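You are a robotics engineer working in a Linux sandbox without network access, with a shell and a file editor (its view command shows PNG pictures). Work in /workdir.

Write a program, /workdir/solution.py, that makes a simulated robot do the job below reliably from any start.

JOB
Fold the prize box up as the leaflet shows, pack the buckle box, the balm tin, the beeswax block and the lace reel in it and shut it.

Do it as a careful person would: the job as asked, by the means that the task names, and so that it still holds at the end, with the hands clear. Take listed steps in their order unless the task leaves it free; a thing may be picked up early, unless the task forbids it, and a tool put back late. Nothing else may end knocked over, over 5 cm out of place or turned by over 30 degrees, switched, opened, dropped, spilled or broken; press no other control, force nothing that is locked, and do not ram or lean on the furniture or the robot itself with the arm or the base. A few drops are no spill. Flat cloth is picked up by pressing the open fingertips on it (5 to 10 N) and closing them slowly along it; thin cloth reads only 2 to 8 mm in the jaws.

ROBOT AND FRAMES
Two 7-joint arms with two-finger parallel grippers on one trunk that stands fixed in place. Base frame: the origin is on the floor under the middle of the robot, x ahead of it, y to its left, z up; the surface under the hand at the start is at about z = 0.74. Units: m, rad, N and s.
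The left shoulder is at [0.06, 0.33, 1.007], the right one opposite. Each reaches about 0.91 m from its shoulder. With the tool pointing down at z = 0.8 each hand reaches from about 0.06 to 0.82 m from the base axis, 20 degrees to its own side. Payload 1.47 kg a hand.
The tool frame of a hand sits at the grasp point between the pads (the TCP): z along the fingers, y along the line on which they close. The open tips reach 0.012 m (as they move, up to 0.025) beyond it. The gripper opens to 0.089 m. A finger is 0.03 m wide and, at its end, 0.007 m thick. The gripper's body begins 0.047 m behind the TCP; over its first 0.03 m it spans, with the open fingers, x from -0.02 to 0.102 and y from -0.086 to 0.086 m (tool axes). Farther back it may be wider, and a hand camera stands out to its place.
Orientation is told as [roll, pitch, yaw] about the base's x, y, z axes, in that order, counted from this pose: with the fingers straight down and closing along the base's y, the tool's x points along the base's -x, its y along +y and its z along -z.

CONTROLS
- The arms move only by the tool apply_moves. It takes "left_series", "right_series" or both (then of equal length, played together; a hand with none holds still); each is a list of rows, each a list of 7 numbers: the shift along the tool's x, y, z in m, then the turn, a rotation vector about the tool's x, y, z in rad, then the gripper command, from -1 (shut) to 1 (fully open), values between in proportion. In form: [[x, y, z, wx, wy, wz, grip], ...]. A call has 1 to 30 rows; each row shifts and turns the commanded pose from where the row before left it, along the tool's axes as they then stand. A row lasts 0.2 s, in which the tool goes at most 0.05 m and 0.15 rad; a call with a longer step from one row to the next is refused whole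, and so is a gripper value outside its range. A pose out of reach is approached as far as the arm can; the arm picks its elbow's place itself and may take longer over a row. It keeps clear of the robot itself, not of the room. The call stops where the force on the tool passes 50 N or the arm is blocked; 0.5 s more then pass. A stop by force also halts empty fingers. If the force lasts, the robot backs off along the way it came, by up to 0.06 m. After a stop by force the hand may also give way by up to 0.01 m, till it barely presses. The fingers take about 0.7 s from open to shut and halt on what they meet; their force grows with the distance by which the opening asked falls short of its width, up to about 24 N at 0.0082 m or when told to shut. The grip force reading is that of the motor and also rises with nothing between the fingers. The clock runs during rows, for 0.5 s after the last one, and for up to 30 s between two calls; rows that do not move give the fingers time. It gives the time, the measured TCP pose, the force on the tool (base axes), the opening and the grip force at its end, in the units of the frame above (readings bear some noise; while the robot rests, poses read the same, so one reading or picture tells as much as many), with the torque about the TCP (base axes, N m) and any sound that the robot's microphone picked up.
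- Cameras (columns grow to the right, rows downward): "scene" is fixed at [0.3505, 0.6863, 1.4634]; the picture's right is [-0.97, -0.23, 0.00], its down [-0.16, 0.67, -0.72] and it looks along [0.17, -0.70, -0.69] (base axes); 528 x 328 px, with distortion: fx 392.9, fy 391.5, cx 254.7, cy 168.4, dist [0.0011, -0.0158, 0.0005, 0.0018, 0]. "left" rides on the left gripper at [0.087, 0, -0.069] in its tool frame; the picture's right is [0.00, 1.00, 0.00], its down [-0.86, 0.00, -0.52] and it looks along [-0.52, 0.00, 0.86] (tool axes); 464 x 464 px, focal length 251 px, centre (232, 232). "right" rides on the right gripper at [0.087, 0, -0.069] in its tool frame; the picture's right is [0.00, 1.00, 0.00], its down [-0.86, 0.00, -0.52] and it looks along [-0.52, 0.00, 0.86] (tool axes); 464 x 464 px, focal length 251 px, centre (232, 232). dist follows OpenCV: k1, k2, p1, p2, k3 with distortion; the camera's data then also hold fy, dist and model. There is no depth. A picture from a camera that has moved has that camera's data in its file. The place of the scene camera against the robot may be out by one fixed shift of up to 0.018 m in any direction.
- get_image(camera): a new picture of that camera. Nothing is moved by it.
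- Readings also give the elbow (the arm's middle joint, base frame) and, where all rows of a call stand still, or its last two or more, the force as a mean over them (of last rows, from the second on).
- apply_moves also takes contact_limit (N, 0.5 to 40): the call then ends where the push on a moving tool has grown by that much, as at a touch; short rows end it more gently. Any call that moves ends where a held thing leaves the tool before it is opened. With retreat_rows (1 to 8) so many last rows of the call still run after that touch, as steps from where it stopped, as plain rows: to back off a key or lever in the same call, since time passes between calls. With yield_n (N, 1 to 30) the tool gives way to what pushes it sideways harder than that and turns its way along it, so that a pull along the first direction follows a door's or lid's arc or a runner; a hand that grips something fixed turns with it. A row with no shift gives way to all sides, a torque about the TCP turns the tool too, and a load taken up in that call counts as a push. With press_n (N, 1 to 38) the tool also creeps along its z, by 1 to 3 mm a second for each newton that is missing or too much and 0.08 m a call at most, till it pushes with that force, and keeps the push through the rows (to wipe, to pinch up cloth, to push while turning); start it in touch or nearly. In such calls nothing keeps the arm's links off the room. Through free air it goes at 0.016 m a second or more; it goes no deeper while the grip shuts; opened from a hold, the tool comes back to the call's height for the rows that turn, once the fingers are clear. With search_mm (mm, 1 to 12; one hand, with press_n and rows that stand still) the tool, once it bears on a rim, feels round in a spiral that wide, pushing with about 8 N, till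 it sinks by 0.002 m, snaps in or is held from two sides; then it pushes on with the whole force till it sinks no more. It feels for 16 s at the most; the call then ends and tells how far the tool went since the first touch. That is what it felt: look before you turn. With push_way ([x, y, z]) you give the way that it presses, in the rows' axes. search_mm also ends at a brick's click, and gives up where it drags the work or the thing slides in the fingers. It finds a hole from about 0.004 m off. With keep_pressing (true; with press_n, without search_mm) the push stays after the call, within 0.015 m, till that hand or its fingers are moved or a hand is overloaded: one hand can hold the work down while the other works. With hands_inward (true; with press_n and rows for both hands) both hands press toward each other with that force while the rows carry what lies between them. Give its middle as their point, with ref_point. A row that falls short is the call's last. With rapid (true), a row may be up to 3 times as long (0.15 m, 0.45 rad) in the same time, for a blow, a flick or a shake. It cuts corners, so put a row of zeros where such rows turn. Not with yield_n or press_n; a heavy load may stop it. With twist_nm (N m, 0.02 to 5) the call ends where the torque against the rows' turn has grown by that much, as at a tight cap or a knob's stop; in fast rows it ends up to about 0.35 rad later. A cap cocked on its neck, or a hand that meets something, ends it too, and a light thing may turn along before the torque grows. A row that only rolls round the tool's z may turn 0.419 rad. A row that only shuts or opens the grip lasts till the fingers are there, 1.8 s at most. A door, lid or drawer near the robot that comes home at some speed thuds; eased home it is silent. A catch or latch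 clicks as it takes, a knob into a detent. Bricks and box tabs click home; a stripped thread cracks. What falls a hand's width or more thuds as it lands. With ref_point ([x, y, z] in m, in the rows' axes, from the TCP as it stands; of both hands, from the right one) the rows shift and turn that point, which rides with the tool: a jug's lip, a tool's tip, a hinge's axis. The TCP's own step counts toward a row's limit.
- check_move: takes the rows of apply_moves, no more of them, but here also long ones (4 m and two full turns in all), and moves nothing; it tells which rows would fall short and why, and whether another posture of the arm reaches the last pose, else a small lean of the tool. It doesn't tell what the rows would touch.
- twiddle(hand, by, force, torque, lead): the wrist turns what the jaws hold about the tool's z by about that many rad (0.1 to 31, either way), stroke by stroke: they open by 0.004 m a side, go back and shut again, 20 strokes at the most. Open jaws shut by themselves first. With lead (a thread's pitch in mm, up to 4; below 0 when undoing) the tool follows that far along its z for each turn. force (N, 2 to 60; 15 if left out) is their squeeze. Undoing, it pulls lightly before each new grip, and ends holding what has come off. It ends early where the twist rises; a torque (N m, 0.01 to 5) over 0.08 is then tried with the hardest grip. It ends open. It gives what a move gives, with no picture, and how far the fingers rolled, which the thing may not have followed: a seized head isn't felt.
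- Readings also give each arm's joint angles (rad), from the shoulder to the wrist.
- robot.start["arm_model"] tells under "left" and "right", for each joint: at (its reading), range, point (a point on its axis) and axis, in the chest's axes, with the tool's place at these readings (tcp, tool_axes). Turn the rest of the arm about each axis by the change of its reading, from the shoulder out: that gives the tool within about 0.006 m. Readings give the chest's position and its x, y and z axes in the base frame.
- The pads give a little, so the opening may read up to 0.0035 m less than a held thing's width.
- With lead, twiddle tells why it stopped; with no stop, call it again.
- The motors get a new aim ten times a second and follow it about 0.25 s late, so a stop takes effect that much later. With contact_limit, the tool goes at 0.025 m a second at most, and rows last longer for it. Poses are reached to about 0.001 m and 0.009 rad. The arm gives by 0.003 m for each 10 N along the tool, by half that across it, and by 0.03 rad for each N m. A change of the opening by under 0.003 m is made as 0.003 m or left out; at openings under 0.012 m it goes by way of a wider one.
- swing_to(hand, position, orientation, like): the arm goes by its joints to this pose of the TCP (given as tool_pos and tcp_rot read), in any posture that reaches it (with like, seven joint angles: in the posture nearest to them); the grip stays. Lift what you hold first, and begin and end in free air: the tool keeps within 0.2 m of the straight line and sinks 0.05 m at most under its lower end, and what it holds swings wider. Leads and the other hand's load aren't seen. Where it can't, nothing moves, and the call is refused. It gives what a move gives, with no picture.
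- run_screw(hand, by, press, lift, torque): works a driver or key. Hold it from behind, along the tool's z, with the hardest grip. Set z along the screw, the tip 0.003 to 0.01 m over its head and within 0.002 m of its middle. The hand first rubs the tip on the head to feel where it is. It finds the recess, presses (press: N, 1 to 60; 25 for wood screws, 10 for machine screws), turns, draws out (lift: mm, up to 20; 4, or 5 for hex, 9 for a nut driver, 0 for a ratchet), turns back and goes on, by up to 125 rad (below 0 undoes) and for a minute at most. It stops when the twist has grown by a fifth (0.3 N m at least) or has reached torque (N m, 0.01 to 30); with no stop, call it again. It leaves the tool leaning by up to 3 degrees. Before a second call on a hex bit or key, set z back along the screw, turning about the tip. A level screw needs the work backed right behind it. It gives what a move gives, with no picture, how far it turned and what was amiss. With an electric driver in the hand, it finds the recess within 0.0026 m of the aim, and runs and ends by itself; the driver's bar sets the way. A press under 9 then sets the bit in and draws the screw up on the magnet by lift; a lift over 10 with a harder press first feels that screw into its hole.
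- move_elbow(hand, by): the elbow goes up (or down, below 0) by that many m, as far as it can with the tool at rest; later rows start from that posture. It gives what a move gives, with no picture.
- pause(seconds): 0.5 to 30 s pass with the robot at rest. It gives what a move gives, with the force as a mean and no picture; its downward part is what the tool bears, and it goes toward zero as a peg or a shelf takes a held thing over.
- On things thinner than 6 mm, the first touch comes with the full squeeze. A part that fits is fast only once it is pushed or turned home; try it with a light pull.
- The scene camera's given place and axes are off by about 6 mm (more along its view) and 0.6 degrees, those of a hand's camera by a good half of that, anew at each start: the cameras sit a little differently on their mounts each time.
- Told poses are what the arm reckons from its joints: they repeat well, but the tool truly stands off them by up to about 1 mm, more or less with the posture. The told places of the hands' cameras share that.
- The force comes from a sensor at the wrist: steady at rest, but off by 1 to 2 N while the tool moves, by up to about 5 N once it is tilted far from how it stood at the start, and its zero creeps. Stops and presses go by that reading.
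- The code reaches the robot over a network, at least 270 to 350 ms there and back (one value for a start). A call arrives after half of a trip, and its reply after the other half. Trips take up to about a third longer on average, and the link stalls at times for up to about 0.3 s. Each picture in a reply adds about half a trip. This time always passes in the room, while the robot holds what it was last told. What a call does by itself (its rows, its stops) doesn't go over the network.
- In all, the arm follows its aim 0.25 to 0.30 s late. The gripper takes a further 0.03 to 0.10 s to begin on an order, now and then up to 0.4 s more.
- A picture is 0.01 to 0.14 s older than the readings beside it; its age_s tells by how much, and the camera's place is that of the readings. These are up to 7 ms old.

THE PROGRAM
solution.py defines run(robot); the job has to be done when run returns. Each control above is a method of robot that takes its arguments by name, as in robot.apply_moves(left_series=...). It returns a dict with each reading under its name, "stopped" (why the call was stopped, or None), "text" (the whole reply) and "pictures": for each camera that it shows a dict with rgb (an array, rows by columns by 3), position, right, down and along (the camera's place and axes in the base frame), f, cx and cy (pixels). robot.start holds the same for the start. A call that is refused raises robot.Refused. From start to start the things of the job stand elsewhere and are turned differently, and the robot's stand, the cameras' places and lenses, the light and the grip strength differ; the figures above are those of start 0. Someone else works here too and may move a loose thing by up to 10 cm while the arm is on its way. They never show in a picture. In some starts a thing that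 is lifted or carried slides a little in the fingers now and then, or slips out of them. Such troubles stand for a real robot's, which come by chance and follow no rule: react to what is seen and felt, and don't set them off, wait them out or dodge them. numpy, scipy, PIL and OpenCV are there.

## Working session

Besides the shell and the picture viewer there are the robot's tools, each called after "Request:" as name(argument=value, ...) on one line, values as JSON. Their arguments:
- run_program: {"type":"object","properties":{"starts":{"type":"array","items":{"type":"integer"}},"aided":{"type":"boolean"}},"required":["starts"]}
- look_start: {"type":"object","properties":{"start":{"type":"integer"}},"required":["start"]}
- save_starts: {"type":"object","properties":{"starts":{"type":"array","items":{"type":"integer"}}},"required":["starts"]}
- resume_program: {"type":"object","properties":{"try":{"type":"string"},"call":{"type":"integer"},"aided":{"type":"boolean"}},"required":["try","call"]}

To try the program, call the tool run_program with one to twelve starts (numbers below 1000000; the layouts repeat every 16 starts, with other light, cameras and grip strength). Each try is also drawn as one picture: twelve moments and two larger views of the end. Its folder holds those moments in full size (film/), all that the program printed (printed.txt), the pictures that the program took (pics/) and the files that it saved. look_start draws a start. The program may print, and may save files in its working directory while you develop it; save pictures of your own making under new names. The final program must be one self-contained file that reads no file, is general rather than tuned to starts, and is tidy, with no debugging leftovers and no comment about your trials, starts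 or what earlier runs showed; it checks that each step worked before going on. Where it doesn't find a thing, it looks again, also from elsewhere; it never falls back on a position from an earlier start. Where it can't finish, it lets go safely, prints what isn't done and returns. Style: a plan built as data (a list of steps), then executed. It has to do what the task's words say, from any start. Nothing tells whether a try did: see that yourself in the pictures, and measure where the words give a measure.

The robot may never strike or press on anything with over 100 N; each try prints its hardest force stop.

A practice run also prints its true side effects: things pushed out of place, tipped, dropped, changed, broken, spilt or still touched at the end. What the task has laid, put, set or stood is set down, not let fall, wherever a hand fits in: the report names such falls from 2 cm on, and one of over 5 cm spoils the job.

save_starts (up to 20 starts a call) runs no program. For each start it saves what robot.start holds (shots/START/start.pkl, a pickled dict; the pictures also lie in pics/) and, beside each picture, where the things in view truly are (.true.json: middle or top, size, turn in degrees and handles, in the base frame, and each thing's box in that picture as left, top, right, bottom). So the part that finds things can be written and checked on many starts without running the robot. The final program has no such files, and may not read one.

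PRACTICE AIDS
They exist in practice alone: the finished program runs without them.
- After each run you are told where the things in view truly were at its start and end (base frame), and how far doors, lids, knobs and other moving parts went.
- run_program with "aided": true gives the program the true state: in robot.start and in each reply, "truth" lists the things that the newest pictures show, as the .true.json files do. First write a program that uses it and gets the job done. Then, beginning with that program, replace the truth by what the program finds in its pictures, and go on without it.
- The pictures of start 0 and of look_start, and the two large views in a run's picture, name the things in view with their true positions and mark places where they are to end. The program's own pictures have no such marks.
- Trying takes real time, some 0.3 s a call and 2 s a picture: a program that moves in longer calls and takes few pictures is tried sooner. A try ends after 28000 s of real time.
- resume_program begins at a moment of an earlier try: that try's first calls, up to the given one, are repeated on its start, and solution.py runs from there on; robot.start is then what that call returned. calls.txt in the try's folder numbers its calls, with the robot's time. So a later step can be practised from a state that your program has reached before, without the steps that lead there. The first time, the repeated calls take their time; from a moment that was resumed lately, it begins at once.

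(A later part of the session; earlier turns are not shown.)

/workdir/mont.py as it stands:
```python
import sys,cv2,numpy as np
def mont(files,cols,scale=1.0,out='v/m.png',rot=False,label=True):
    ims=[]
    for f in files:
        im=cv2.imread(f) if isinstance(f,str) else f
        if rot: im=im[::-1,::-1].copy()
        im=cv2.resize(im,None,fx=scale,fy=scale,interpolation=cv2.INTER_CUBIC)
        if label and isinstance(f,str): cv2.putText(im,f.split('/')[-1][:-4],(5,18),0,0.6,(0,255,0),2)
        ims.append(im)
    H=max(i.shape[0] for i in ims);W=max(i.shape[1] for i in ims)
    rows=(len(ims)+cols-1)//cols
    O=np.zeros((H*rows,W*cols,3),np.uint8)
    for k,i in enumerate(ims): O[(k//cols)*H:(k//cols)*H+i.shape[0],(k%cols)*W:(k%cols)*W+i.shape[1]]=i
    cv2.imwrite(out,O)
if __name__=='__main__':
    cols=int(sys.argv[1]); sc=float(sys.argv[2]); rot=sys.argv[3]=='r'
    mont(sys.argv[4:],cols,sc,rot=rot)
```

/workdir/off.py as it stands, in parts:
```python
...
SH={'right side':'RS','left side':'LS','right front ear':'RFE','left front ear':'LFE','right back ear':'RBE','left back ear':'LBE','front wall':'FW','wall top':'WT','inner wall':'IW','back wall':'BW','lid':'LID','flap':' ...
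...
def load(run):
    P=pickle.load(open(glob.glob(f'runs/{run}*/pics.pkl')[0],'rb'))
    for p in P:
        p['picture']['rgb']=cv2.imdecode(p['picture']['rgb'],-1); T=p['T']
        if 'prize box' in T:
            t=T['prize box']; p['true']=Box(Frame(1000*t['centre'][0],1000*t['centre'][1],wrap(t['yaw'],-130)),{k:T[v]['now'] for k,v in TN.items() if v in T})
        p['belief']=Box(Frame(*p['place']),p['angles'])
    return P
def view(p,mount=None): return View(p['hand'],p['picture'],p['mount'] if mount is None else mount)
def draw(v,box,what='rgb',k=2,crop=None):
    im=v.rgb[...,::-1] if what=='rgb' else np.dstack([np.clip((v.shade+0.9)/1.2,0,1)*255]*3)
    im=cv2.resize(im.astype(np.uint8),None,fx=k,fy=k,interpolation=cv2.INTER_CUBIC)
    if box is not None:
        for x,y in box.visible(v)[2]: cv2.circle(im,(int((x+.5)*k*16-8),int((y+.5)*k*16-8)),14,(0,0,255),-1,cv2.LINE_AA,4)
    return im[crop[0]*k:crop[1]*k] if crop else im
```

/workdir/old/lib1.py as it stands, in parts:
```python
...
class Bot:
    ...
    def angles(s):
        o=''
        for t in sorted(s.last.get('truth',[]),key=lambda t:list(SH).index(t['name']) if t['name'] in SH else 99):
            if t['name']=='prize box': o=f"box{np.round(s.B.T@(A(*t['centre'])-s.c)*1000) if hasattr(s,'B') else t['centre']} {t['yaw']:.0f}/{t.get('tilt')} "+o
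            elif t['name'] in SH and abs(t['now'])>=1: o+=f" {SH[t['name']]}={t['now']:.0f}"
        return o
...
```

View /workdir/v/m.png

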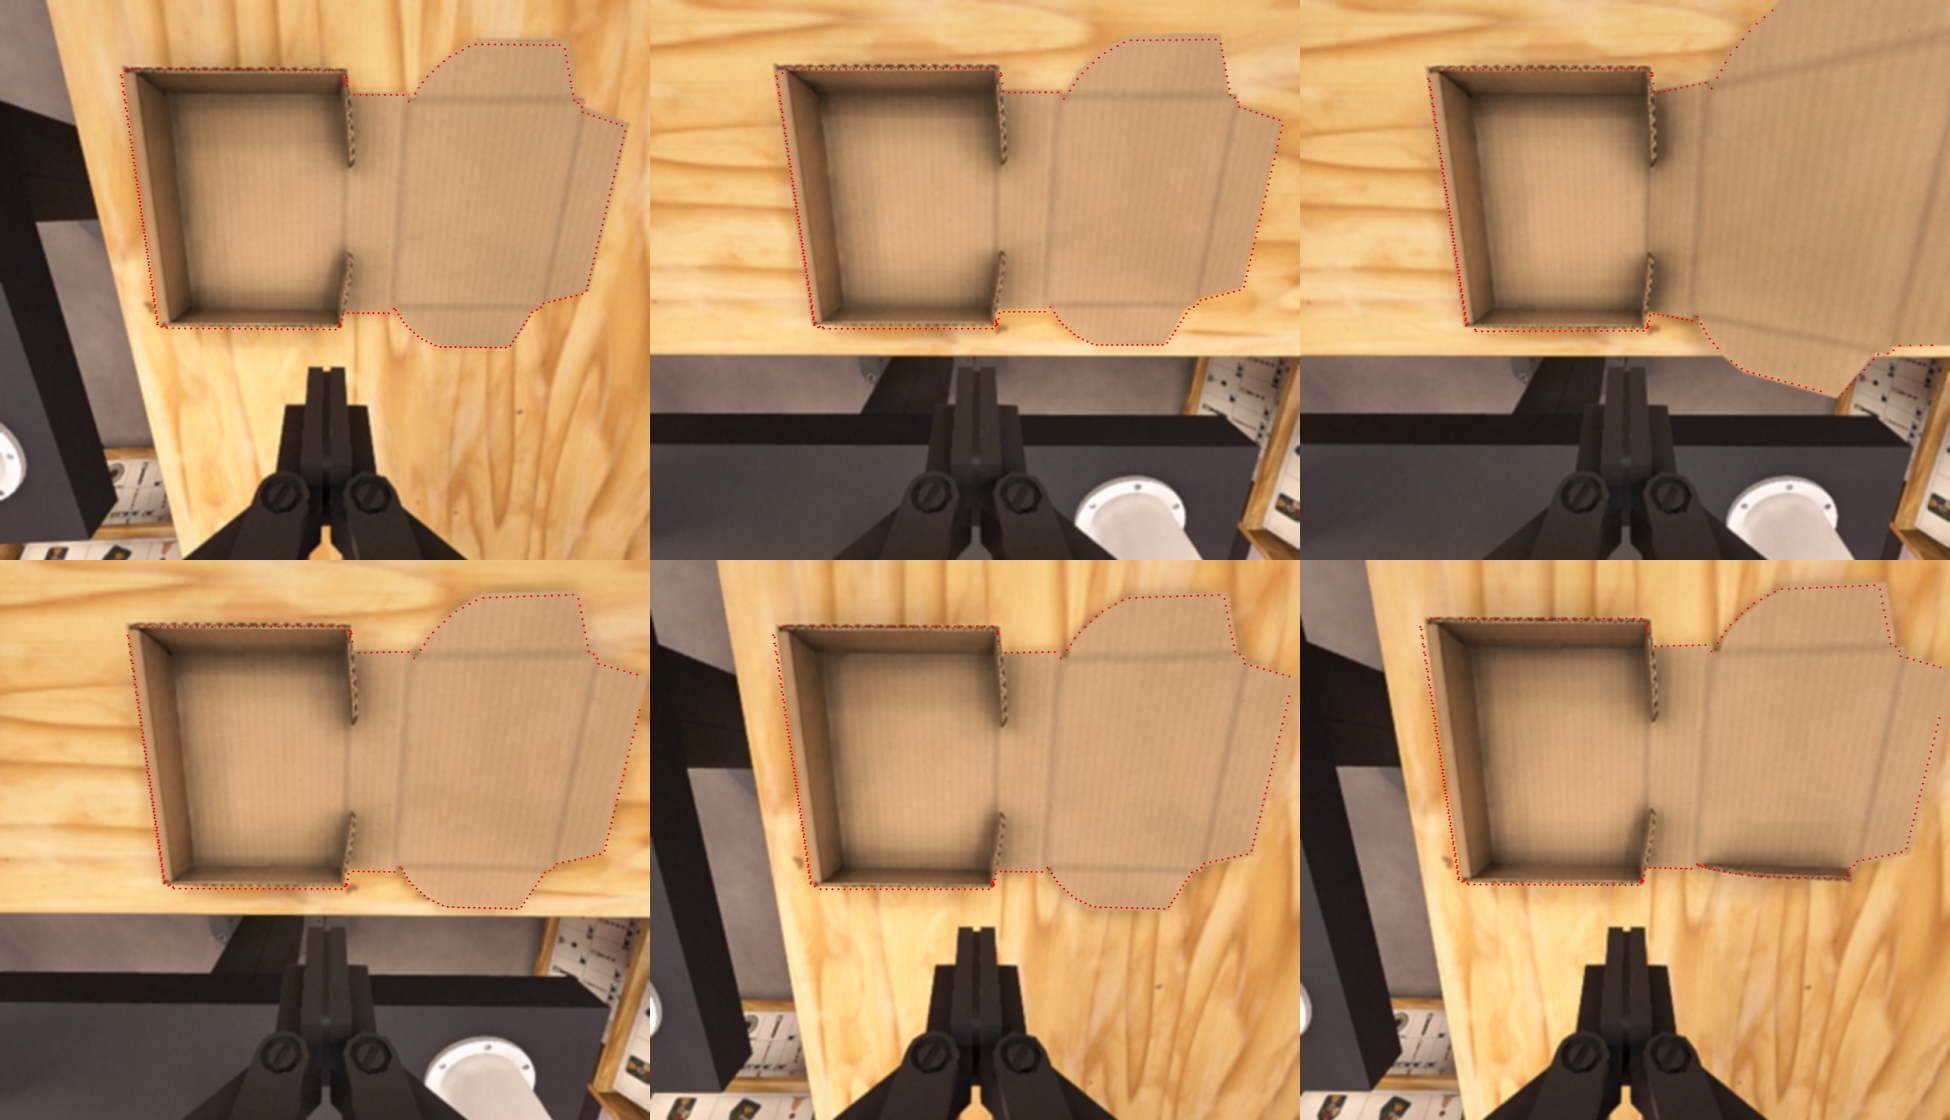

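```bash
cd /workdir; cat > t5.py <<'E'
exec(open('off.py').read())
P=load('049_start16')
ims=[]
for i,p in enumerate(P):
    if p['n'] in (136,142):
        print({SH[k]:round(v) for k,v in p['true'].angles.items() if k in SH})
        for what in ('rgb','shade'):
            im=draw(view(p),p['true'],what,6); ims.append(im[30*6:250*6,70*6:150*6])
mont(ims,4,0.8)
E
python t5.py
```

```text
{'FW': 89, 'WT': 84, 'IW': 95, 'BW': 0, 'LID': 0, 'FL': 0, 'LS': 90, 'LFE': 90, 'LBE': 83, 'LW': 0, 'RS': 90, 'RFE': 90, 'RBE': 81, 'RW': 0}
{'FW': 89, 'WT': 85, 'IW': 94, 'BW': 0, 'LID': 0, 'FL': 0, 'LS': 90, 'LFE': 90, 'LBE': 83, 'LW': 0, 'RS': 90, 'RFE': 90, 'RBE': 81, 'RW': 0}
```

View /workdir/v/m.png

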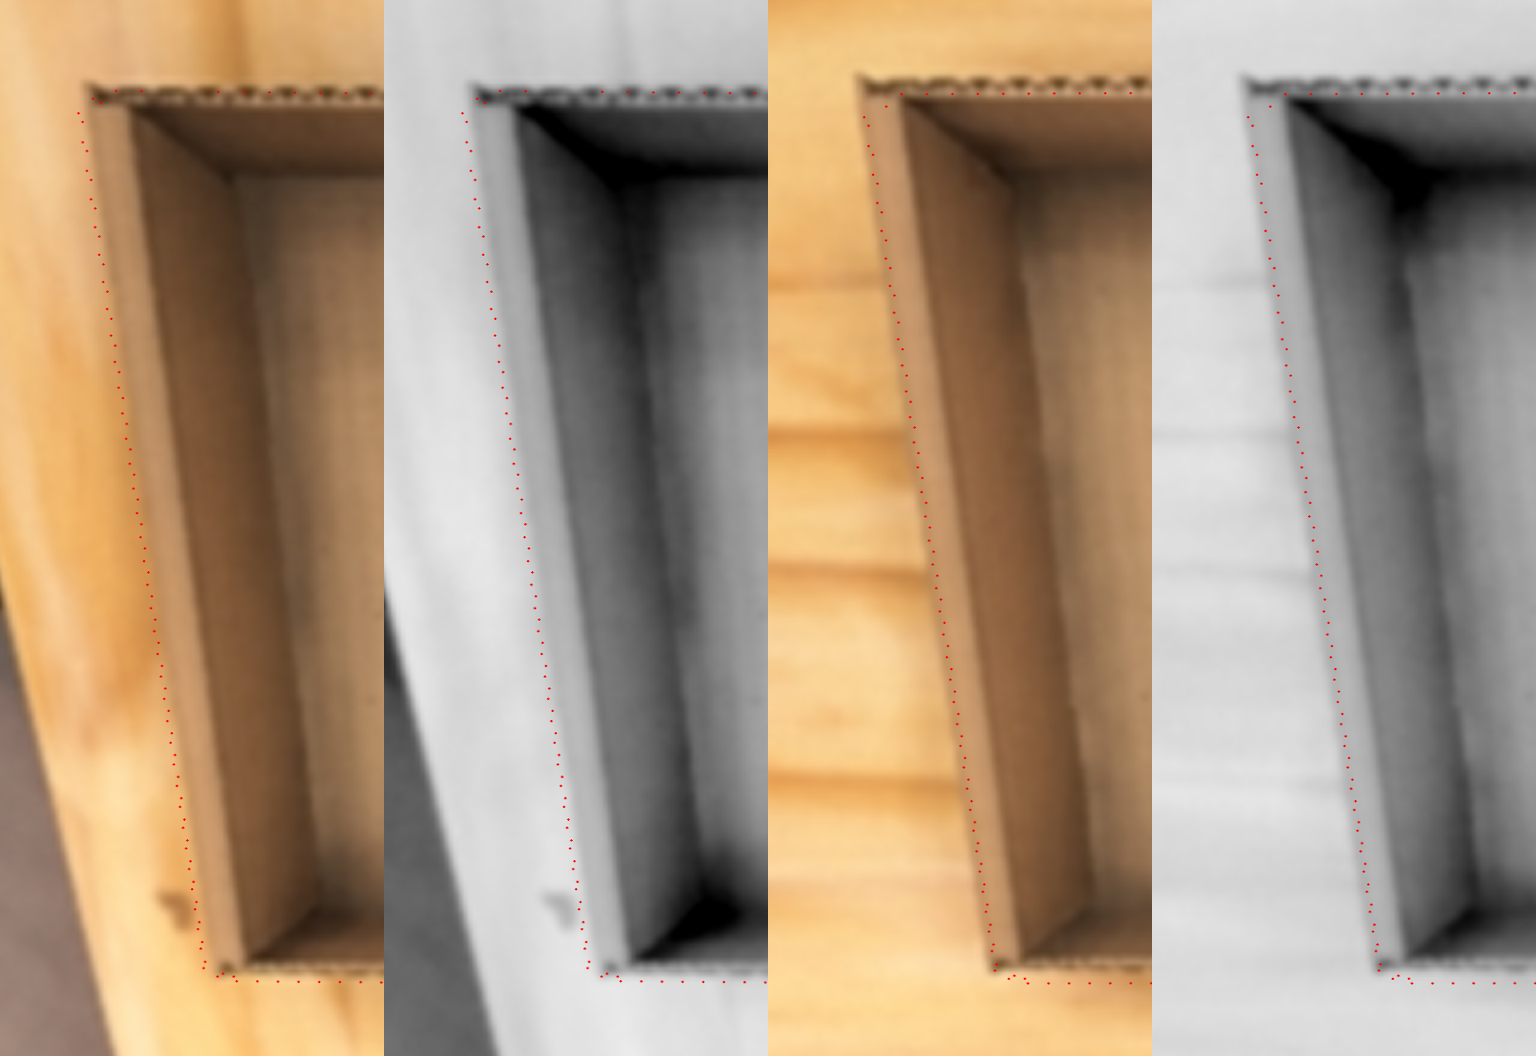

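```bash
cd /workdir; sed -n '/^\[7\]/,/^\[8\]/p' runs/049_start16*/moves.txt | cut -c1-170 | head -70; echo; sed -n '/^\[11\]/,$p' runs/049_start16*/moves.txt | cut -c1-200 | head -50
```

```text
[7] fold up the right wing (call 168)
169 pinch t=473.2 L(1,-73,18) e1 w36 R(81,393,201) e1 box(0,0) 0/0 
170 pinch t=475.4 L(1,-73,18) e1 w10 box(0,1) 0/0 
171 swing t=480.4 L(72,0,18) e1 w10 box(-1,-1) 90/0 
172 unpinch t=482.7 L(1,-73,74) e1 w36 box(-1,0) 0/0 IW=93 
173 go t=486.2 L(-311,-0,200) e1 R(63,59,220) e1 box(-1,0) 0/0 
  look 174 t=486 [421. -85. -91.] s=0.71/1240 err(-1.5,8.9,-0.6) BW=1/3 GUIDED
175 press t=491.2 L(-6,205,13) e1 R(109,212,24) e0 w50 box(0,0) 0/2 
176 press t=492.8 L(-5,206,8) e6 lF(-3,-3,9) box(0,0) 0/4 
177 press t=494.1 L(-5,206,8) e12 lF(-5,-6,17) box(0,0) 0/4 
178 press t=495.2 L(-5,206,8) e14 lF(-8,-8,22) box(0,0) 0/4 
179 catch t=497.3 L(-6,206,8) e15 lF(2,0,17) R(108,212,1) e2 w50 rF(0,-1,3) box(0,0) 0/4 
180 catch t=499.2 lF(1,0,17) R(103,212,0) e4 w51 rF(5,0,2) box(0,0) 0/4 
181 catch t=500.5 lF(1,-0,17) R(102,212,0) e8 w52 rF(9,-1,2) box(0,0) 0/4 
182 catch t=501.6 lF(0,-0,18) R(102,212,0) e10 w52 rF(11,-1,2) box(0,0) 0/4 
183 catch t=502.7 lF(0,-0,18) R(102,212,0) e11 w52 rF(12,-2,3) box(0,0) 0/4 
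184 catch t=503.9 lF(-1,-1,18) R(101,213,-0) e12 w52 rF(13,-1,2) box(-1,0) 0/4 
185 let_go t=508.2 L(-37,204,83) e1 R(106,212,90) e1 w68 box(-1,0) 0/0 
186 go t=512.5 L(-310,-0,199) e1 R(64,60,220) e1 box(-1,0) 0/0 
  look 187 t=512 [421. -85. -90.] s=0.72/1230 err(-1.1,9.2,-0.4) RW=100/1 GUIDED
188 press t=517.3 L(-6,205,12) e1 R(109,212,24) e1 w50 box(0,0) 0/2 
189 press t=518.9 L(-6,206,8) e7 lF(-3,-3,10) box(0,0) 0/4 
190 press t=520.2 L(-6,206,8) e12 lF(-7,-7,19) box(0,0) 0/4 
191 press t=521.3 L(-6,206,8) e14 lF(-8,-8,22) box(0,0) 0/4 
192 catch t=523.4 L(-6,206,8) e16 lF(0,-0,18) R(109,212,1) e2 w50 rF(-0,-2,4) box(0,0) 0/4 
193 catch t=525.4 lF(-0,-0,17) R(103,212,0) e4 w51 rF(4,0,3) box(0,0) 0/4 
194 catch t=526.6 lF(-0,-0,17) R(102,212,0) e7 w52 rF(7,-2,4) box(0,0) 0/4 
195 catch t=527.9 lF(-0,-1,18) R(102,212,0) e10 w52 rF(10,0,2) box(0,0) 0/4 
196 catch t=529.1 lF(-1,-1,19) R(101,213,0) e12 w53 rF(12,-0,2) box(0,0) 0/4 
197 catch t=530.2 lF(-2,-1,18) R(101,213,0) e12 w53 rF(13,-1,2) box(0,0) 0/4 
198 let_go t=534.5 L(-38,205,83) e0 R(107,211,91) e2 w69 box(0,0) 0/0 
199 go t=538.8 L(-310,-0,200) e0 R(64,60,220) e1 box(0,0) 0/0 
  look 200 t=539 [421. -84. -90.] s=0.70/1215 err(-1.9,9.3,-0.3) RW=100/1 GUIDED
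201 press t=543.7 L(-5,205,13) e1 R(109,212,24) e0 w50 box(0,0) 0/2 
202 press t=545.3 L(-6,205,8) e7 lF(-3,-4,10) box(0,0) 0/4 
203 press t=546.6 L(-6,206,8) e12 lF(-7,-7,18) box(0,1) 0/4 
204 press t=547.7 L(-6,206,8) e15 lF(-7,-8,22) box(0,1) 0/4 
205 catch t=549.9 L(-6,206,8) e16 lF(1,-0,17) R(109,212,1) e2 w50 rF(-0,-1,3) box(0,1) 0/4 
206 catch t=551.8 lF(1,-0,17) R(103,212,1) e4 w50 rF(4,1,3) box(0,1) 0/4 
207 catch t=553.1 lF(0,-0,17) R(102,213,0) e7 w51 rF(7,-1,4) box(0,1) 0/4 
208 catch t=554.4 lF(-0,-0,17) R(101,213,0) e10 w52 rF(10,1,1) box(0,1) 0/4 
209 catch t=555.5 lF(-0,-0,18) R(101,213,0) e11 w52 rF(12,0,2) box(-1,1) 0/4 
210 catch t=556.6 lF(-1,-1,18) R(101,213,-0) e12 w52 rF(12,-1,2) box(-1,1) 0/4 
    felt 1.1 13.2
211 fold t=562.4 lF(-3,-2,19) R(99,212,0) e10 w52 rF(10,-1,4) box(-3,1) 0/4 RW=10 
212 fold t=565.7 lF(-4,-2,19) R(78,211,39) e3 w50 rF(3,-0,-2) box(-3,1) 0/4 RW=64 
213 fold t=567.0 lF(-3,-2,19) R(74,212,35) e3 w50 rF(4,-0,0) box(-3,1) 0/4 RW=68 
214 fold t=570.5 lF(-3,-2,19) R(87,212,59) e1 w26 box(-3,1) 0/4 RW=48 
215 fold t=571.8 lF(-3,-2,18) R(87,212,58) e1 box(-3,1) 0/4 
216 crease t=573.9 lF(-3,-2,18) R(125,212,2) e0 box(-3,1) 0/4 
217 crease t=577.2 lF(-3,-2,19) R(69,212,15) e2 rF(3,-2,4) box(-3,1) 0/4 RW=149 
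218 crease t=580.1 lF(-3,-2,18) rF(2,-2,3) box(-3,1) 0/4 
    felt 159.0 149.9
219 crease t=581.3 lF(-3,-2,19) R(68,212,13) e2 rF(3,-1,3) box(-3,1) 0/4 RW=154 
220 crease t=584.1 lF(-3,-2,18) rF(3,-1,3) box(-3,1) 0/4 
    felt 162.6 153.3
221 crease t=585.3 lF(-3,-2,18) R(67,212,13) e3 rF(3,-0,3) box(-3,1) 0/4 
222 crease t=588.2 lF(-3,-2,18) rF(3,-0,2) box(-3,1) 0/4 
    felt 163.8 154.2
223 crease t=595.0 lF(-3,-2,18) rF(3,-0,3) box(-3,1) 0/4 RW=155 
224 crease t=598.3 lF(-3,-2,18) R(121,212,75) e1 box(-3,1) 0/4 RW=93 
225 go t=602.7 L(-310,-0,200) e1 R(64,61,219) e1 box(-3,0) 0/0 BW=5 
  look 226 t=603 [422. -82. -91.] s=0.78/1217 err(-1.0,10.0,-0.6) RW=94/93 GUIDED
[8] fold up the left wing (call 226)

[11] pack the buckle box (call 295)
296 go t=795.7 L(25,-324,150) e1 R(-0,310,200) e0 box(0,0) 0/0 
298 pack t=798.2 L(-38,-312,72) e1 w89 box(0,0) 0/0 
    felt 0.2 0.2 0.8
300 pack t=800.3 L(-37,-311,36) e1 w89 box(0,0) 0/0 
301 pack t=802.4 L(-37,-312,11) e0 w89 box(0,0) 0/0 
302 pack t=804.8 L(-37,-311,12) e1 w65 box(0,0) 0/0 
303 set_down t=809.7 L(-36,-26,26) e1 w65 box(0,0) 0/0 
304 set_down t=812.2 L(-35,-25,2) e4 w65 box(0,0) 0/0 stopped in row 7 (left hand): touch
305 set_down t=814.9 L(-35,-26,90) e1 w73 box(0,0) 0/0 
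306 go t=818.0 L(1,-311,200) e1 R(64,60,219) e1 box(0,0) 0/0 
  look 307 t=818 [ 415.  -95. -181.] s=0.86/1025 err(-2.8,6.1,-0.6) BW=40/36 LID=4/4 RW=93/93 GUIDED
[12] pack the balm tin (call 307)
308 go t=823.5 L(-77,-285,150) e1 R(-0,311,200) e1 box(0,0) 0/0 
310 pack t=825.9 L(-140,-272,72) e0 w76 box(0,0) 0/0 
    felt -1.4 0.6 1.9
312 pack t=828.1 L(-140,-273,39) e1 w76 box(0,0) 0/0 
313 pack t=830.2 L(-140,-272,14) e1 w76 box(0,0) 0/0 
314 pack t=832.3 L(-140,-272,14) e1 w52 box(0,0) 0/0 
315 set_down t=836.3 L(-45,22,72) e45 w52 lF(0,0,-2) box(0,0) 0/0 left hand out of reach, approached as far as the arm can: row 15 (row 15: joint 1 at its end (1 is at the shoulder); short by 0.011 m 
316 let_go t=839.6 L(-45,22,26) e26 w52 lF(-1,-0,-1) box(0,0) 0/0 stopped in row 12 (left hand): touch
317 let_go t=842.7 L(-45,21,90) e1 w68 R(-0,310,200) e0 box(-2,0) 0/0 
318 go t=843.8 L(-48,20,102) e348 w68 R(-0,311,220) e259 box(-2,0) 0/0 left hand out of reach, approached as far as the arm can: row 1 (row 1: joint 1 at its end (1 is at the shoulder); short by 0.024
319 let_go t=847.6 L(-48,21,41) e41 lF(-1,-0,-1) box(-2,0) 0/0 stopped in row 15 (left hand): touch
320 let_go t=850.1 L(-47,20,91) e1 R(-0,311,220) e0 box(-2,0) 0/0 
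321 go t=851.3 L(-49,20,120) e343 lF(-1,-0,-1) R(-0,311,220) e259 box(-2,0) 0/0 left hand out of reach, approached as far as the arm can: row 1 (row 1: joint 1 at its end (1 is at the shoulder); short
322 let_go t=858.2 L(-48,20,120) e0 lF(-1,-0,-1) R(-22,398,215) e259 box(-2,0) 0/0 
323 let_go t=865.6 L(-48,20,120) e0 R(-43,485,212) e173 box(-2,0) 0/0 
324 let_go t=872.6 L(-48,20,120) e0 R(-53,523,212) e129 box(-2,0) 0/0 
325 let_go t=874.5 L(-48,20,120) e0 R(-47,497,214) e102 box(-2,0) 0/0 
326 go t=875.5 L(-50,18,138) e338 R(-47,497,219) e451 box(-2,0) 0/0 left hand out of reach, approached as far as the arm can: row 1 (row 1: joint 1 at its end (1 is at the shoulder); short by 0.009 m 
```

```bash
cd /workdir; cat runs/049_start17*/printed.txt | cut -c1-200; sed -n '/^\[10\]/,$p' runs/049_start17*/moves.txt | cut -c1-200 | head -40; cat runs/049_start22*/moves.txt | cut -c1-260 | head -30
```

```text
[0] fold up the right side (call 0)
  look 15 t=30 [ 458. -126.  -82.] s=0.80/998 err(-0.3,0.0,-0.3)
  look 45 t=107 [ 458. -125.  -82.] s=0.83/1328 err(-0.2,0.5,-0.2) RS=94/93 RFE=-33/-33 RBE=-34/-33
[1] fold up the left side (call 45)
  look 68 t=174 [ 459. -125.  -83.] s=0.85/1650 err(-1.8,-0.2,-0.6) LS=93/92 LFE=-27/-32 LBE=-32/-32
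[2] turn in the left ears (call 68)
  look 81 t=219 [ 460. -125.  -83.] s=0.85/1293 err(-2.2,-0.1,-0.5) LS=89/88 LFE=85/84 LBE=85/86
[3] turn in the right ears (call 81)
  look 94 t=262 [ 459. -126.  -83.] s=0.86/1094 err(-1.1,-0.4,0.4) RS=89/87 RFE=84/81 LFE=88/84 RBE=48/82
turn in the right ears: not done yet
  look 103 t=292 [ 460. -126.  -83.] s=0.86/1112 err(-0.9,-0.6,0.3) RBE=84/85 LBE=88/86
[4] roll the front over and lock its tabs (call 103)
   ! lock_front 371.7 heard: click, click
  look 147 t=391 [ 460. -128.  -83.] s=0.99/1263 err(-0.4,-0.8,0.0) RFE=90/90 FW=90/89 WT=90/93 IW=90/86
[5] raise the back wall (call 147)
  look 153 t=409 [ 442. -102. -180.] s=0.98/1186 err(0.3,-2.0,0.2)
  look 171 t=456 [ 442. -109. -180.] s=0.85/888 err(0.4,6.8,0.0) BW=43/35 GUIDED
[6] lay the lid back (call 171)
  look 179 t=485 [ 442. -109. -180.] s=0.82/893 err(0.1,6.7,-0.0) BW=33/4 GUIDED
[7] fold up the right wing (call 179)
  look 185 t=502 [ 449. -103.  -90.] s=0.71/1244 err(-0.8,7.3,-0.3) BW=3/5 GUIDED
  look 212 t=566 [ 449. -101.  -90.] s=0.75/1237 err(-0.9,8.2,-0.4) RW=96/93 GUIDED
[8] fold up the left wing (call 212)
fold up the left wing: no edge was felt
  look 225 t=597 [ 449. -101.  -91.] s=0.78/1213 err(-1.0,7.2,-0.5) RW=91/93 LW=100/0 GUIDED
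  look 251 t=666 [ 450. -103.  -91.] s=0.90/1185 err(-1.1,8.1,-0.7) LW=97/94 GUIDED
[9] fold up the flap (call 251)
  look 257 t=683 [ 441. -110. -180.] s=0.92/1194 err(0.6,6.2,-0.3) LW=89/94 GUIDED
  look 280 t=738 [ 442. -110. -180.] s=0.92/1229 err(0.5,7.2,-0.1) BW=8/8 FL=87/73 LW=94/94 GUIDED
[10] raise the lid (call 280)
  look 297 t=783 [ 443. -110. -180.] s=0.92/1017 err(0.0,6.7,-0.2) LID=0/30 FL=80/73 RW=80/93 LW=98/94 GUIDED
raise the lid: not done yet
  look 313 t=828 [ 444. -110. -180.] s=0.88/1116 err(0.5,6.8,-0.2) BW=23/14 LID=30/31 FL=73/73 RW=98/93 GUIDED
raise the lid: not done yet
  look 329 t=874 [ 443. -110. -180.] s=0.85/1095 err(-0.2,7.2,-0.3) BW=10/14 RW=84/93 LW=86/94 GUIDED
raise the lid: not done yet
  look 345 t=919 [ 444. -109. -180.] s=0.81/1087 err(0.4,6.4,-0.3) BW=17/14 RW=92/93 LW=94/94 GUIDED
raise the lid: not done yet
  look 362 t=966 [ 444. -110. -180.] s=0.86/1064 err(-0.4,6.3,-0.2) BW=11/14 RW=85/93 LW=87/94 GUIDED
raise the lid: not done yet
Not done: raise the lid; pack the buckle box; pack the balm tin; pack the beeswax block; pack the lace reel; shut the lid
[10] raise the lid (call 280)
281 pinch t=741.8 L(-0,-73,18) e0 w36 R(0,201,93) e1 box(0,0) 0/0 
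282 pinch t=743.9 L(0,-73,19) e1 w10 box(0,0) 0/0 
283 press t=746.9 R(-0,104,11) e1 box(0,0) 0/0 
284 press t=748.2 R(-0,104,6) e2 rF(1,-0,5) box(0,0) 0/0 BW=0 
285 press t=749.3 lF(-0,-1,-0) R(-1,104,5) e4 rF(1,-0,8) box(-0,-1) 0/0 
286 press t=750.4 lF(-0,-2,-0) R(-1,104,5) e4 rF(2,0,10) box(-0,-1) 0/0 
287 raise_back t=754.3 L(1,-32,108) e1 w10 lF(2,-0,-0) rF(2,-0,10) box(0,16) 0/38 BW=38 
288 raise_back t=757.1 lF(2,-1,0) rF(2,-0,10) box(0,16) 0/38 
289 raise_back t=759.9 L(0,-73,19) e1 w10 lF(-2,-2,0) rF(1,1,10) box(0,0) 0/0 BW=0 
290 raise_back t=762.0 R(-0,169,90) e0 box(0,0) 0/0 
291 raise_back t=764.7 R(1,297,3) e4 rF(5,-2,13) box(0,0) 0/0 
292 raise_back t=771.6 R(-0,77,160) e1 box(0,0) 0/0 LID=64 
293 raise_back t=773.5 box(0,0) 0/0 
294 raise_back t=777.8 R(-0,260,235) e0 box(0,0) 0/0 
295 unpinch t=780.3 L(1,-74,75) e1 w36 box(0,0) 0/0 
296 go t=783.3 L(0,-310,200) e0 R(64,60,219) e0 box(0,0) 0/0 BW=5 LID=30 
  look 297 t=783 [ 443. -110. -180.] s=0.92/1017 err(0.0,6.7,-0.2) LID=0/30 FL=80/73 RW=80/93 LW=98/94 GUIDED
298 pinch t=788.0 L(1,-73,19) e1 w36 R(-1,200,151) e1 box(0,0) 0/0 
299 pinch t=790.5 L(-0,-73,18) e0 w10 box(-1,0) 0/0 
300 press t=793.4 R(0,104,12) e1 box(-1,0) 0/0 BW=2 LID=25 
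301 press t=794.7 R(0,104,6) e2 rF(1,0,4) box(-1,0) 0/0 LID=22 
302 press t=795.7 lF(-1,-1,1) R(-0,104,5) e4 rF(3,1,10) box(-1,0) 0/0 
303 raise_back t=799.6 L(0,-32,107) e1 w10 lF(1,-2,1) rF(3,0,10) box(-1,16) 0/38 BW=38 
304 raise_back t=802.5 lF(1,-2,1) rF(2,0,10) box(-1,16) 0/38 
305 raise_back t=805.4 L(-1,-73,19) e1 w10 lF(-1,-3,1) rF(2,1,10) box(-1,1) 0/0 BW=0 
306 raise_back t=807.5 R(1,169,91) e1 box(0,0) 0/0 
307 raise_back t=810.2 R(-0,297,3) e4 rF(3,-2,12) box(0,0) 0/0 
308 raise_back t=817.1 R(0,76,159) e0 box(0,0) 0/0 LID=52 
309 raise_back t=819.0 box(-1,0) 0/0 
310 raise_back t=823.3 R(0,259,235) e0 box(-1,0) 0/0 
311 unpinch t=825.6 L(0,-73,75) e0 w36 box(-1,0) 0/0 
312 go t=828.5 L(0,-310,200) e1 R(64,60,220) e0 box(-1,0) 0/0 BW=14 LID=31 
  look 313 t=828 [ 444. -110. -180.] s=0.88/1116 err(0.5,6.8,-0.2) BW=23/14 LID=30/31 FL=73/73 RW=98/93 GUIDED
314 pinch t=833.2 L(-0,-73,18) e0 w36 R(-1,199,175) e1 box(0,0) 0/0 
315 pinch t=835.3 L(-0,-73,19) e1 w10 box(0,0) 0/0 
316 press t=838.4 R(-0,104,12) e0 box(0,0) 0/0 BW=1 LID=25 
317 press t=839.8 R(-0,104,6) e2 rF(2,-0,5) box(0,0) 0/0 LID=22 
318 press t=840.8 lF(-2,-1,1) R(-1,104,5) e3 rF(4,0,10) box(0,0) 0/0 
319 raise_back t=844.8 L(0,-32,108) e1 w10 lF(1,-1,-0) rF(3,-0,10) box(0,16) 0/38 BW=38 
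[0] fold up the right side (call 0)
1 go t=1.9 L(330,209,320) e1 R(329,-260,320) e1 box(367,-328) -153/0 
4 go t=6.0 L(580,210,320) e0 R(580,-260,320) e0 box(367,-328) -153/0 
7 press t=17.0 L(-26,-6,10) e0 R(50,244,54) e1 box(-5,1) 0/0 
8 press t=18.9 L(-26,-6,10) e1 R(49,244,10) e0 box(-5,1) 0/0 
9 press t=20.1 L(-26,-6,5) e2 lF(-0,-1,2) R(49,244,4) e2 rF(0,-0,3) box(-5,1) 0/0 
10 press t=21.2 L(-26,-5,4) e4 lF(-0,-4,6) R(49,244,4) e4 rF(2,-3,9) box(-5,2) 0/0 
11 press t=22.3 L(-27,-5,4) e5 lF(-1,-4,8) R(49,244,4) e4 rF(2,-2,9) box(-5,2) 0/0 
12 drag t=26.7 L(-14,-31,5) e7 lF(-3,-2,7) R(-209,138,4) e4 rF(3,3,8) box(-16,-10) 37/0 
13 drag t=28.5 L(-26,-6,11) e1 R(49,243,12) e1 box(-9,8) -29/0 
14 go t=30.6 L(-27,-5,183) e284 R(49,243,186) e187 box(-9,8) -29/0 left hand out of reach, approached as far as the arm can: row 5 (row 5: the arm would meet the other arm; short by 0.018 m and 0.0 rad)
15 let_go t=37.5 L(-27,-5,182) e0 R(127,283,169) e157 box(-9,8) -29/0 
16 let_go t=44.8 L(-27,-5,182) e0 R(207,311,141) e94 box(-9,8) -29/0 
17 let_go t=46.9 L(-27,-5,182) e0 R(180,338,145) e79 box(-9,8) -29/0 
18 go t=48.2 L(-27,-5,189) e284 R(180,339,174) e305 box(-9,8) -29/0 left hand out of reach, approached as far as the arm can: row 1 (row 1: the arm would meet the other arm; short by 0.01 m and 0.0 rad)
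19 let_go t=55.2 L(-26,-5,189) e0 R(195,250,170) e150 box(-9,8) -29/0 
20 let_go t=62.5 L(-26,-5,189) e0 R(220,167,158) e77 box(-9,8) -29/0 
21 let_go t=64.4 L(-26,-5,190) e0 R(255,176,160) e95 box(-9,8) -29/0 right hand out of reach, approached as far as the arm can: row 5 (row 5: the arm would meet the other arm; short by 0.003 m and 0.07 rad)
```

```bash
cd /workdir; ls v | head -50; ls start0 start0/pics; cat start0/pics/000_scene.json | head -c 600; echo; sed -n '/^\[5\]/,/^\[7\]/p' runs/049_start17*/moves.txt | cut -c1-160; sed -n '/^\[10\]/,/^\[11\]/p' runs/049_start16*/moves.txt | cut -c1-160
```

```text
all.png
leaf.png
left.png
m.png
right.png
scene.png
start0:
pics

start0/pics:
000_left.json
000_left.png
000_right.json
000_right.png
000_scene.json
000_scene.png
{"position": [0.3505, 0.6863, 1.4634], "right": [-0.973, -0.2306, 0.0], "down": [-0.1591, 0.6713, -0.7239], "along": [0.1669, -0.7044, -0.6899], "f": 392.9, "cx": 254.7, "cy": 168.4, "fy": 391.5, "dist": [0.0011, -0.0158, 0.0005, 0.0018, 0], "model": "radial", "age_s": 0.101}
[5] raise the back wall (call 147)
148 pinch t=395.7 L(-0,-73,17) e2 w36 R(334,-172,200) e0 box(0,1) -0/0 
149 pinch t=397.6 L(0,-74,18) e0 w10 box(0,-0) -0/0 
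150 swing t=403.4 L(-98,-6,18) e1 w10 box(-26,-15) -97/0 
151 unpinch t=405.7 L(-0,-74,75) e1 w36 box(0,0) 0/0 WT=92 
152 go t=408.6 L(1,-310,200) e1 R(64,60,219) e1 box(0,0) 0/0 
  look 153 t=409 [ 442. -102. -180.] s=0.98/1186 err(0.3,-2.0,0.2)
154 pinch t=412.5 L(-0,-73,18) e0 w36 R(0,200,77) e0 box(-0,2) -0/0 
155 pinch t=414.6 L(-0,-73,18) e0 w10 box(1,-0) -0/0 IW=88 
156 press t=417.1 R(0,103,12) e1 box(1,-0) -0/0 
157 press t=418.4 R(1,104,5) e1 rF(2,-0,6) box(-0,-0) -0/0 
158 press t=419.5 R(0,104,5) e3 rF(3,0,9) box(-0,-0) -0/0 
159 press t=420.5 R(0,104,5) e3 rF(3,0,9) box(-0,-0) -0/0 
160 raise_back t=424.4 L(0,-32,107) e1 w10 lF(1,-2,0) rF(3,0,10) box(-0,16) -0/38 BW=38 
161 raise_back t=427.2 lF(1,-2,0) rF(3,0,9) box(-0,16) -0/38 
162 raise_back t=430.0 L(-0,-73,19) e1 w10 lF(-1,-1,-1) rF(3,2,10) box(-0,-0) -0/0 BW=0 
163 raise_back t=432.1 R(0,168,90) e1 box(-0,-0) -0/0 BW=5 
164 raise_back t=435.0 R(0,335,2) e1 rF(0,-1,2) box(-0,-0) -0/0 
165 raise_back t=441.9 R(-0,126,199) e1 box(-0,-0) -0/1 LID=12 FL=2 
166 raise_back t=444.0 R(0,71,204) e1 box(-0,-0) -0/1 
167 raise_back t=445.8 box(-0,-0) -0/1 LID=10 
168 raise_back t=450.5 R(0,290,235) e1 box(-0,-0) -0/0 
169 unpinch t=453.1 L(0,-73,75) e0 w36 box(-0,-0) -0/0 
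170 go t=456.0 L(-1,-311,200) e1 R(64,60,220) e0 box(-0,-0) -0/0 BW=35 LID=-0 
  look 171 t=456 [ 442. -109. -180.] s=0.85/888 err(0.4,6.8,0.0) BW=43/35 GUIDED
[6] lay the lid back (call 171)
172 pinch t=460.9 L(0,-73,18) e0 w36 R(0,140,235) e1 box(0,0) 0/0 
173 pinch t=463.0 L(-0,-73,18) e0 w10 box(0,0) 0/0 
174 lay_back t=468.5 R(-0,241,4) e1 rF(0,-0,2) box(0,0) 0/0 LID=-3 
175 lay_back t=477.4 rF(0,-0,3) box(0,0) 0/0 LID=-1 
176 lay_back t=479.9 R(0,242,145) e1 box(0,0) 0/0 
177 unpinch t=482.2 L(0,-74,75) e1 w36 box(0,0) 0/0 
178 go t=485.1 L(-0,-310,200) e0 R(64,60,220) e1 box(0,0) 0/0 BW=4 
  look 179 t=485 [ 442. -109. -180.] s=0.82/893 err(0.1,6.7,-0.0) BW=33/4 GUIDED
[7] fold up the right wing (call 179)
[10] raise the lid (call 279)
280 pinch t=749.7 L(0,-73,18) e0 w36 R(-0,201,87) e1 box(0,0) 0/0 
281 pinch t=751.9 L(0,-73,18) e1 w10 box(0,1) 0/0 
282 press t=754.6 R(-1,105,11) e1 box(-1,1) 0/0 
283 press t=756.0 lF(-1,-1,1) R(-1,105,5) e2 rF(1,-0,4) box(-1,0) 0/0 BW=0 
284 press t=757.1 lF(-2,-1,1) R(-1,105,5) e4 rF(3,1,10) box(-1,0) 0/0 
285 raise_back t=761.0 L(-0,-31,108) e1 w10 lF(-2,-0,-1) rF(2,1,9) box(-1,17) 0/38 RBE=85 LBE=85 BW=38 LID=4 
286 raise_back t=763.9 rF(2,1,10) box(-1,17) 0/38 
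287 raise_back t=766.6 L(-0,-73,19) e1 w10 lF(-2,-2,0) rF(2,2,10) box(-2,1) 0/0 RBE=81 LBE=82 BW=0 
288 raise_back t=769.5 R(-0,168,90) e1 box(-1,1) 0/0 
289 raise_back t=772.2 R(-0,297,3) e3 rF(4,-2,14) box(-1,1) 0/0 
290 raise_back t=779.2 R(-0,75,159) e1 box(-1,1) 0/1 LID=12 
291 raise_back t=781.1 box(-1,1) 0/1 
292 raise_back t=785.4 R(-0,259,236) e1 box(-1,1) 0/0 RBE=84 LBE=84 
293 unpinch t=787.7 L(1,-73,75) e1 w36 box(-1,1) 0/0 
294 go t=791.4 L(0,-310,200) e0 R(64,61,219) e1 box(-1,1) 0/0 BW=36 LID=4 
  look 295 t=791 [ 415.  -95. -180.] s=0.88/1046 err(-2.5,6.2,-0.5) BW=37/36 FL=73/73 RW=87/93 GUIDED
[11] pack the buckle box (call 295)
```

View /workdir/v/leaf.png

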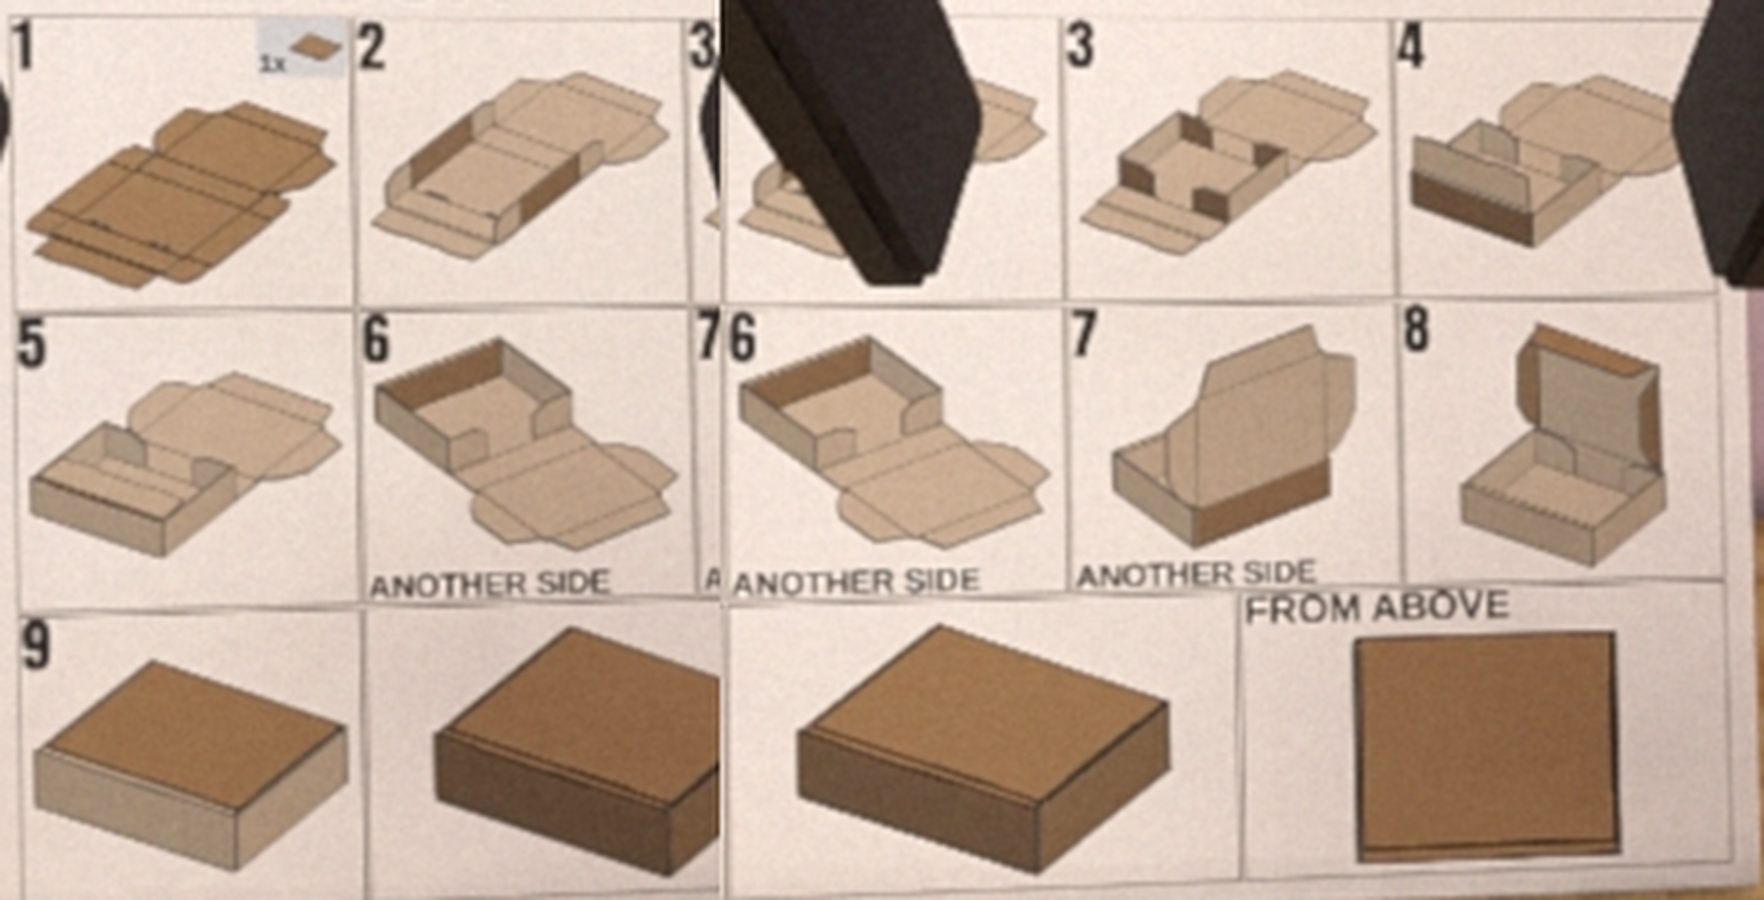

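```bash
cd /workdir; python - <<'E'
import pickle,numpy as np
np.set_printoptions(precision=3,suppress=True)
S=pickle.load(open('shots/0/start.pkl','rb'))
for h in ('left','right'):
    m=S['arm_model'][h]
    print(h, {k:v for k,v in m.items() if k!='joints'} if isinstance(m,dict) else m)
    if isinstance(m,dict) and 'joints' in m:
        for j in m['joints']: print(j)
E
head -c 1500 runs/049_start16*/calls.txt; ls runs/049_start16*
```

```text
left {'at': [0.92852, -0.69342, -0.52255, 2.20784, -0.32358, 1.55648, -2.62672], 'range': [[-3.05433, 3.05433], [-2.02458, 2.05949], [-3.05433, 3.05433], [-0.05236, 3.15905], [-3.05433, 3.05433], [-1.65806, 3.10669], [-3.05433, 3.05433]], 'point': [[0.06, 0.33, 0.0], [0.06, 0.33, 0.0], [-0.0522, 0.48, 0.2253], [-0.0102, 0.4676, 0.2544], [0.3007, 0.3198, 0.3237], [0.3007, 0.3198, 0.3237], [0.3669, 0.2821, 0.2268]], 'axis': [[0.0, 0.0, -1.0], [0.8007, 0.599, 0.0], [0.3828, -0.5118, -0.7691], [0.464, 0.8264, -0.319], [-0.8699, 0.4931, 0.0123], [0.4931, 0.87, -0.001], [-0.0013, 0.0019, 1.0]], 'slides': [False, False, False, False, False, False, False], 'tcp': [0.3671, 0.2819, 0.077], 'tool_axes': [[-1.0, 0.0007, -0.0013], [0.0007, 1.0, -0.0019], [0.0013, -0.0019, -1.0]]}
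right {'at': [0.83933, -0.3173, -0.19042, 2.07781, -0.06021, 1.37549, -2.47208], 'range': [[-3.05433, 3.05433], [-2.02458, 2.05949], [-3.05433, 3.05433], [-0.05236, 3.15905], [-3.05433, 3.05433], [-1.65806, 3.10669], [-3.05433, 3.05433]], 'point': [[0.06, -0.33, 0.0], [0.06, -0.33, 0.0], [-0.0011, -0.398, 0.2784], [0.0391, -0.3682, 0.2945], [0.3171, -0.154, 0.304], [0.3171, -0.154, 0.304], [0.3767, -0.1068, 0.2071]], 'axis': [[0.0, 0.0, 1.0], [-0.7442, 0.668, 0.0], [-0.2084, -0.2321, 0.9501], [-0.6106, 0.7898, 0.0591], [0.7691, 0.6091, -0.1936], [-0.6208, 0.784, 0.0], [0.0003, 0.0002, -1.0]], 'slides': [False, False, False, False, False, False, False], 'tcp': [0.3768, -0.1067, 0.0573], 'tool_axes': [[-1.0, -0.0002, -0.0003], [-0.0002, 1.0, 0.0002], [0.0003, 0.0002, -1.0]]}
1 2.8 s apply_moves
2 3.2 s get_image
3 3.8 s get_image
4 6.6 s apply_moves
5 7.0 s get_image
6 7.6 s get_image
7 17.8 s apply_moves
8 19.2 s apply_moves
9 20.3 s apply_moves
10 21.5 s apply_moves
11 25.8 s apply_moves
12 27.6 s apply_moves
13 31.7 s apply_moves
14 32.1 s get_image
15 37.0 s apply_moves
16 38.3 s apply_moves
17 39.5 s apply_moves
18 40.5 s apply_moves
19 42.3 s apply_moves
20 44.0 s apply_moves
21 48.3 s apply_moves
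22 48.7 s get_image
23 52.8 s apply_moves
24 53.2 s get_image
25 56.5 s apply_moves
26 56.9 s get_image
27 63.5 s apply_moves
28 63.9 s get_image
29 69.7 s apply_moves
30 71.2 s apply_moves
31 72.4 s apply_moves
32 74.5 s apply_moves
33 76.4 s apply_moves
34 77.5 s apply_moves
35 83.0 s apply_moves
36 87.4 s apply_moves
37 88.8 s apply_moves
38 91.7 s apply_moves
39 93.2 s apply_moves
40 95.1 s apply_moves
41 99.0 s apply_moves
42 101.9 s pause
43 103.2 s apply_moves
44 106.1 s pause
45 113.0 s pause
46 116.4 s apply_moves
47 120.7 s apply_moves
48 121.1 s get_image
49 128.5 s apply_moves
50 130.0 s apply_moves
51 131.2 s apply_moves
52 133.3 s apply_moves
53 135.2 s apply_moves
54 136.5 s apply_moves
55 137.6 s apply_moves
56 143.2 s apply_moves
57 147.5 s apply_moves
58 148.8 s apply_moves
59 151.7 s apply_moves
60 153.3 s apply_moves
61 155.2 s apply_moves
62 159.1 s apply_moves
63 162.0 s pause
64 163.3 s apply_moves
65 166.2 s pause
66 167.4 s apply_moves
67 170.2 s pause
68 177.1 s pause
69 180.4 s apply_moves
70 187.4 s apply_moves
71 187.7calls.txt
film
film.png
moves.txt
pics
pics.pkl
printed.txt
solution.py
states.txt
```

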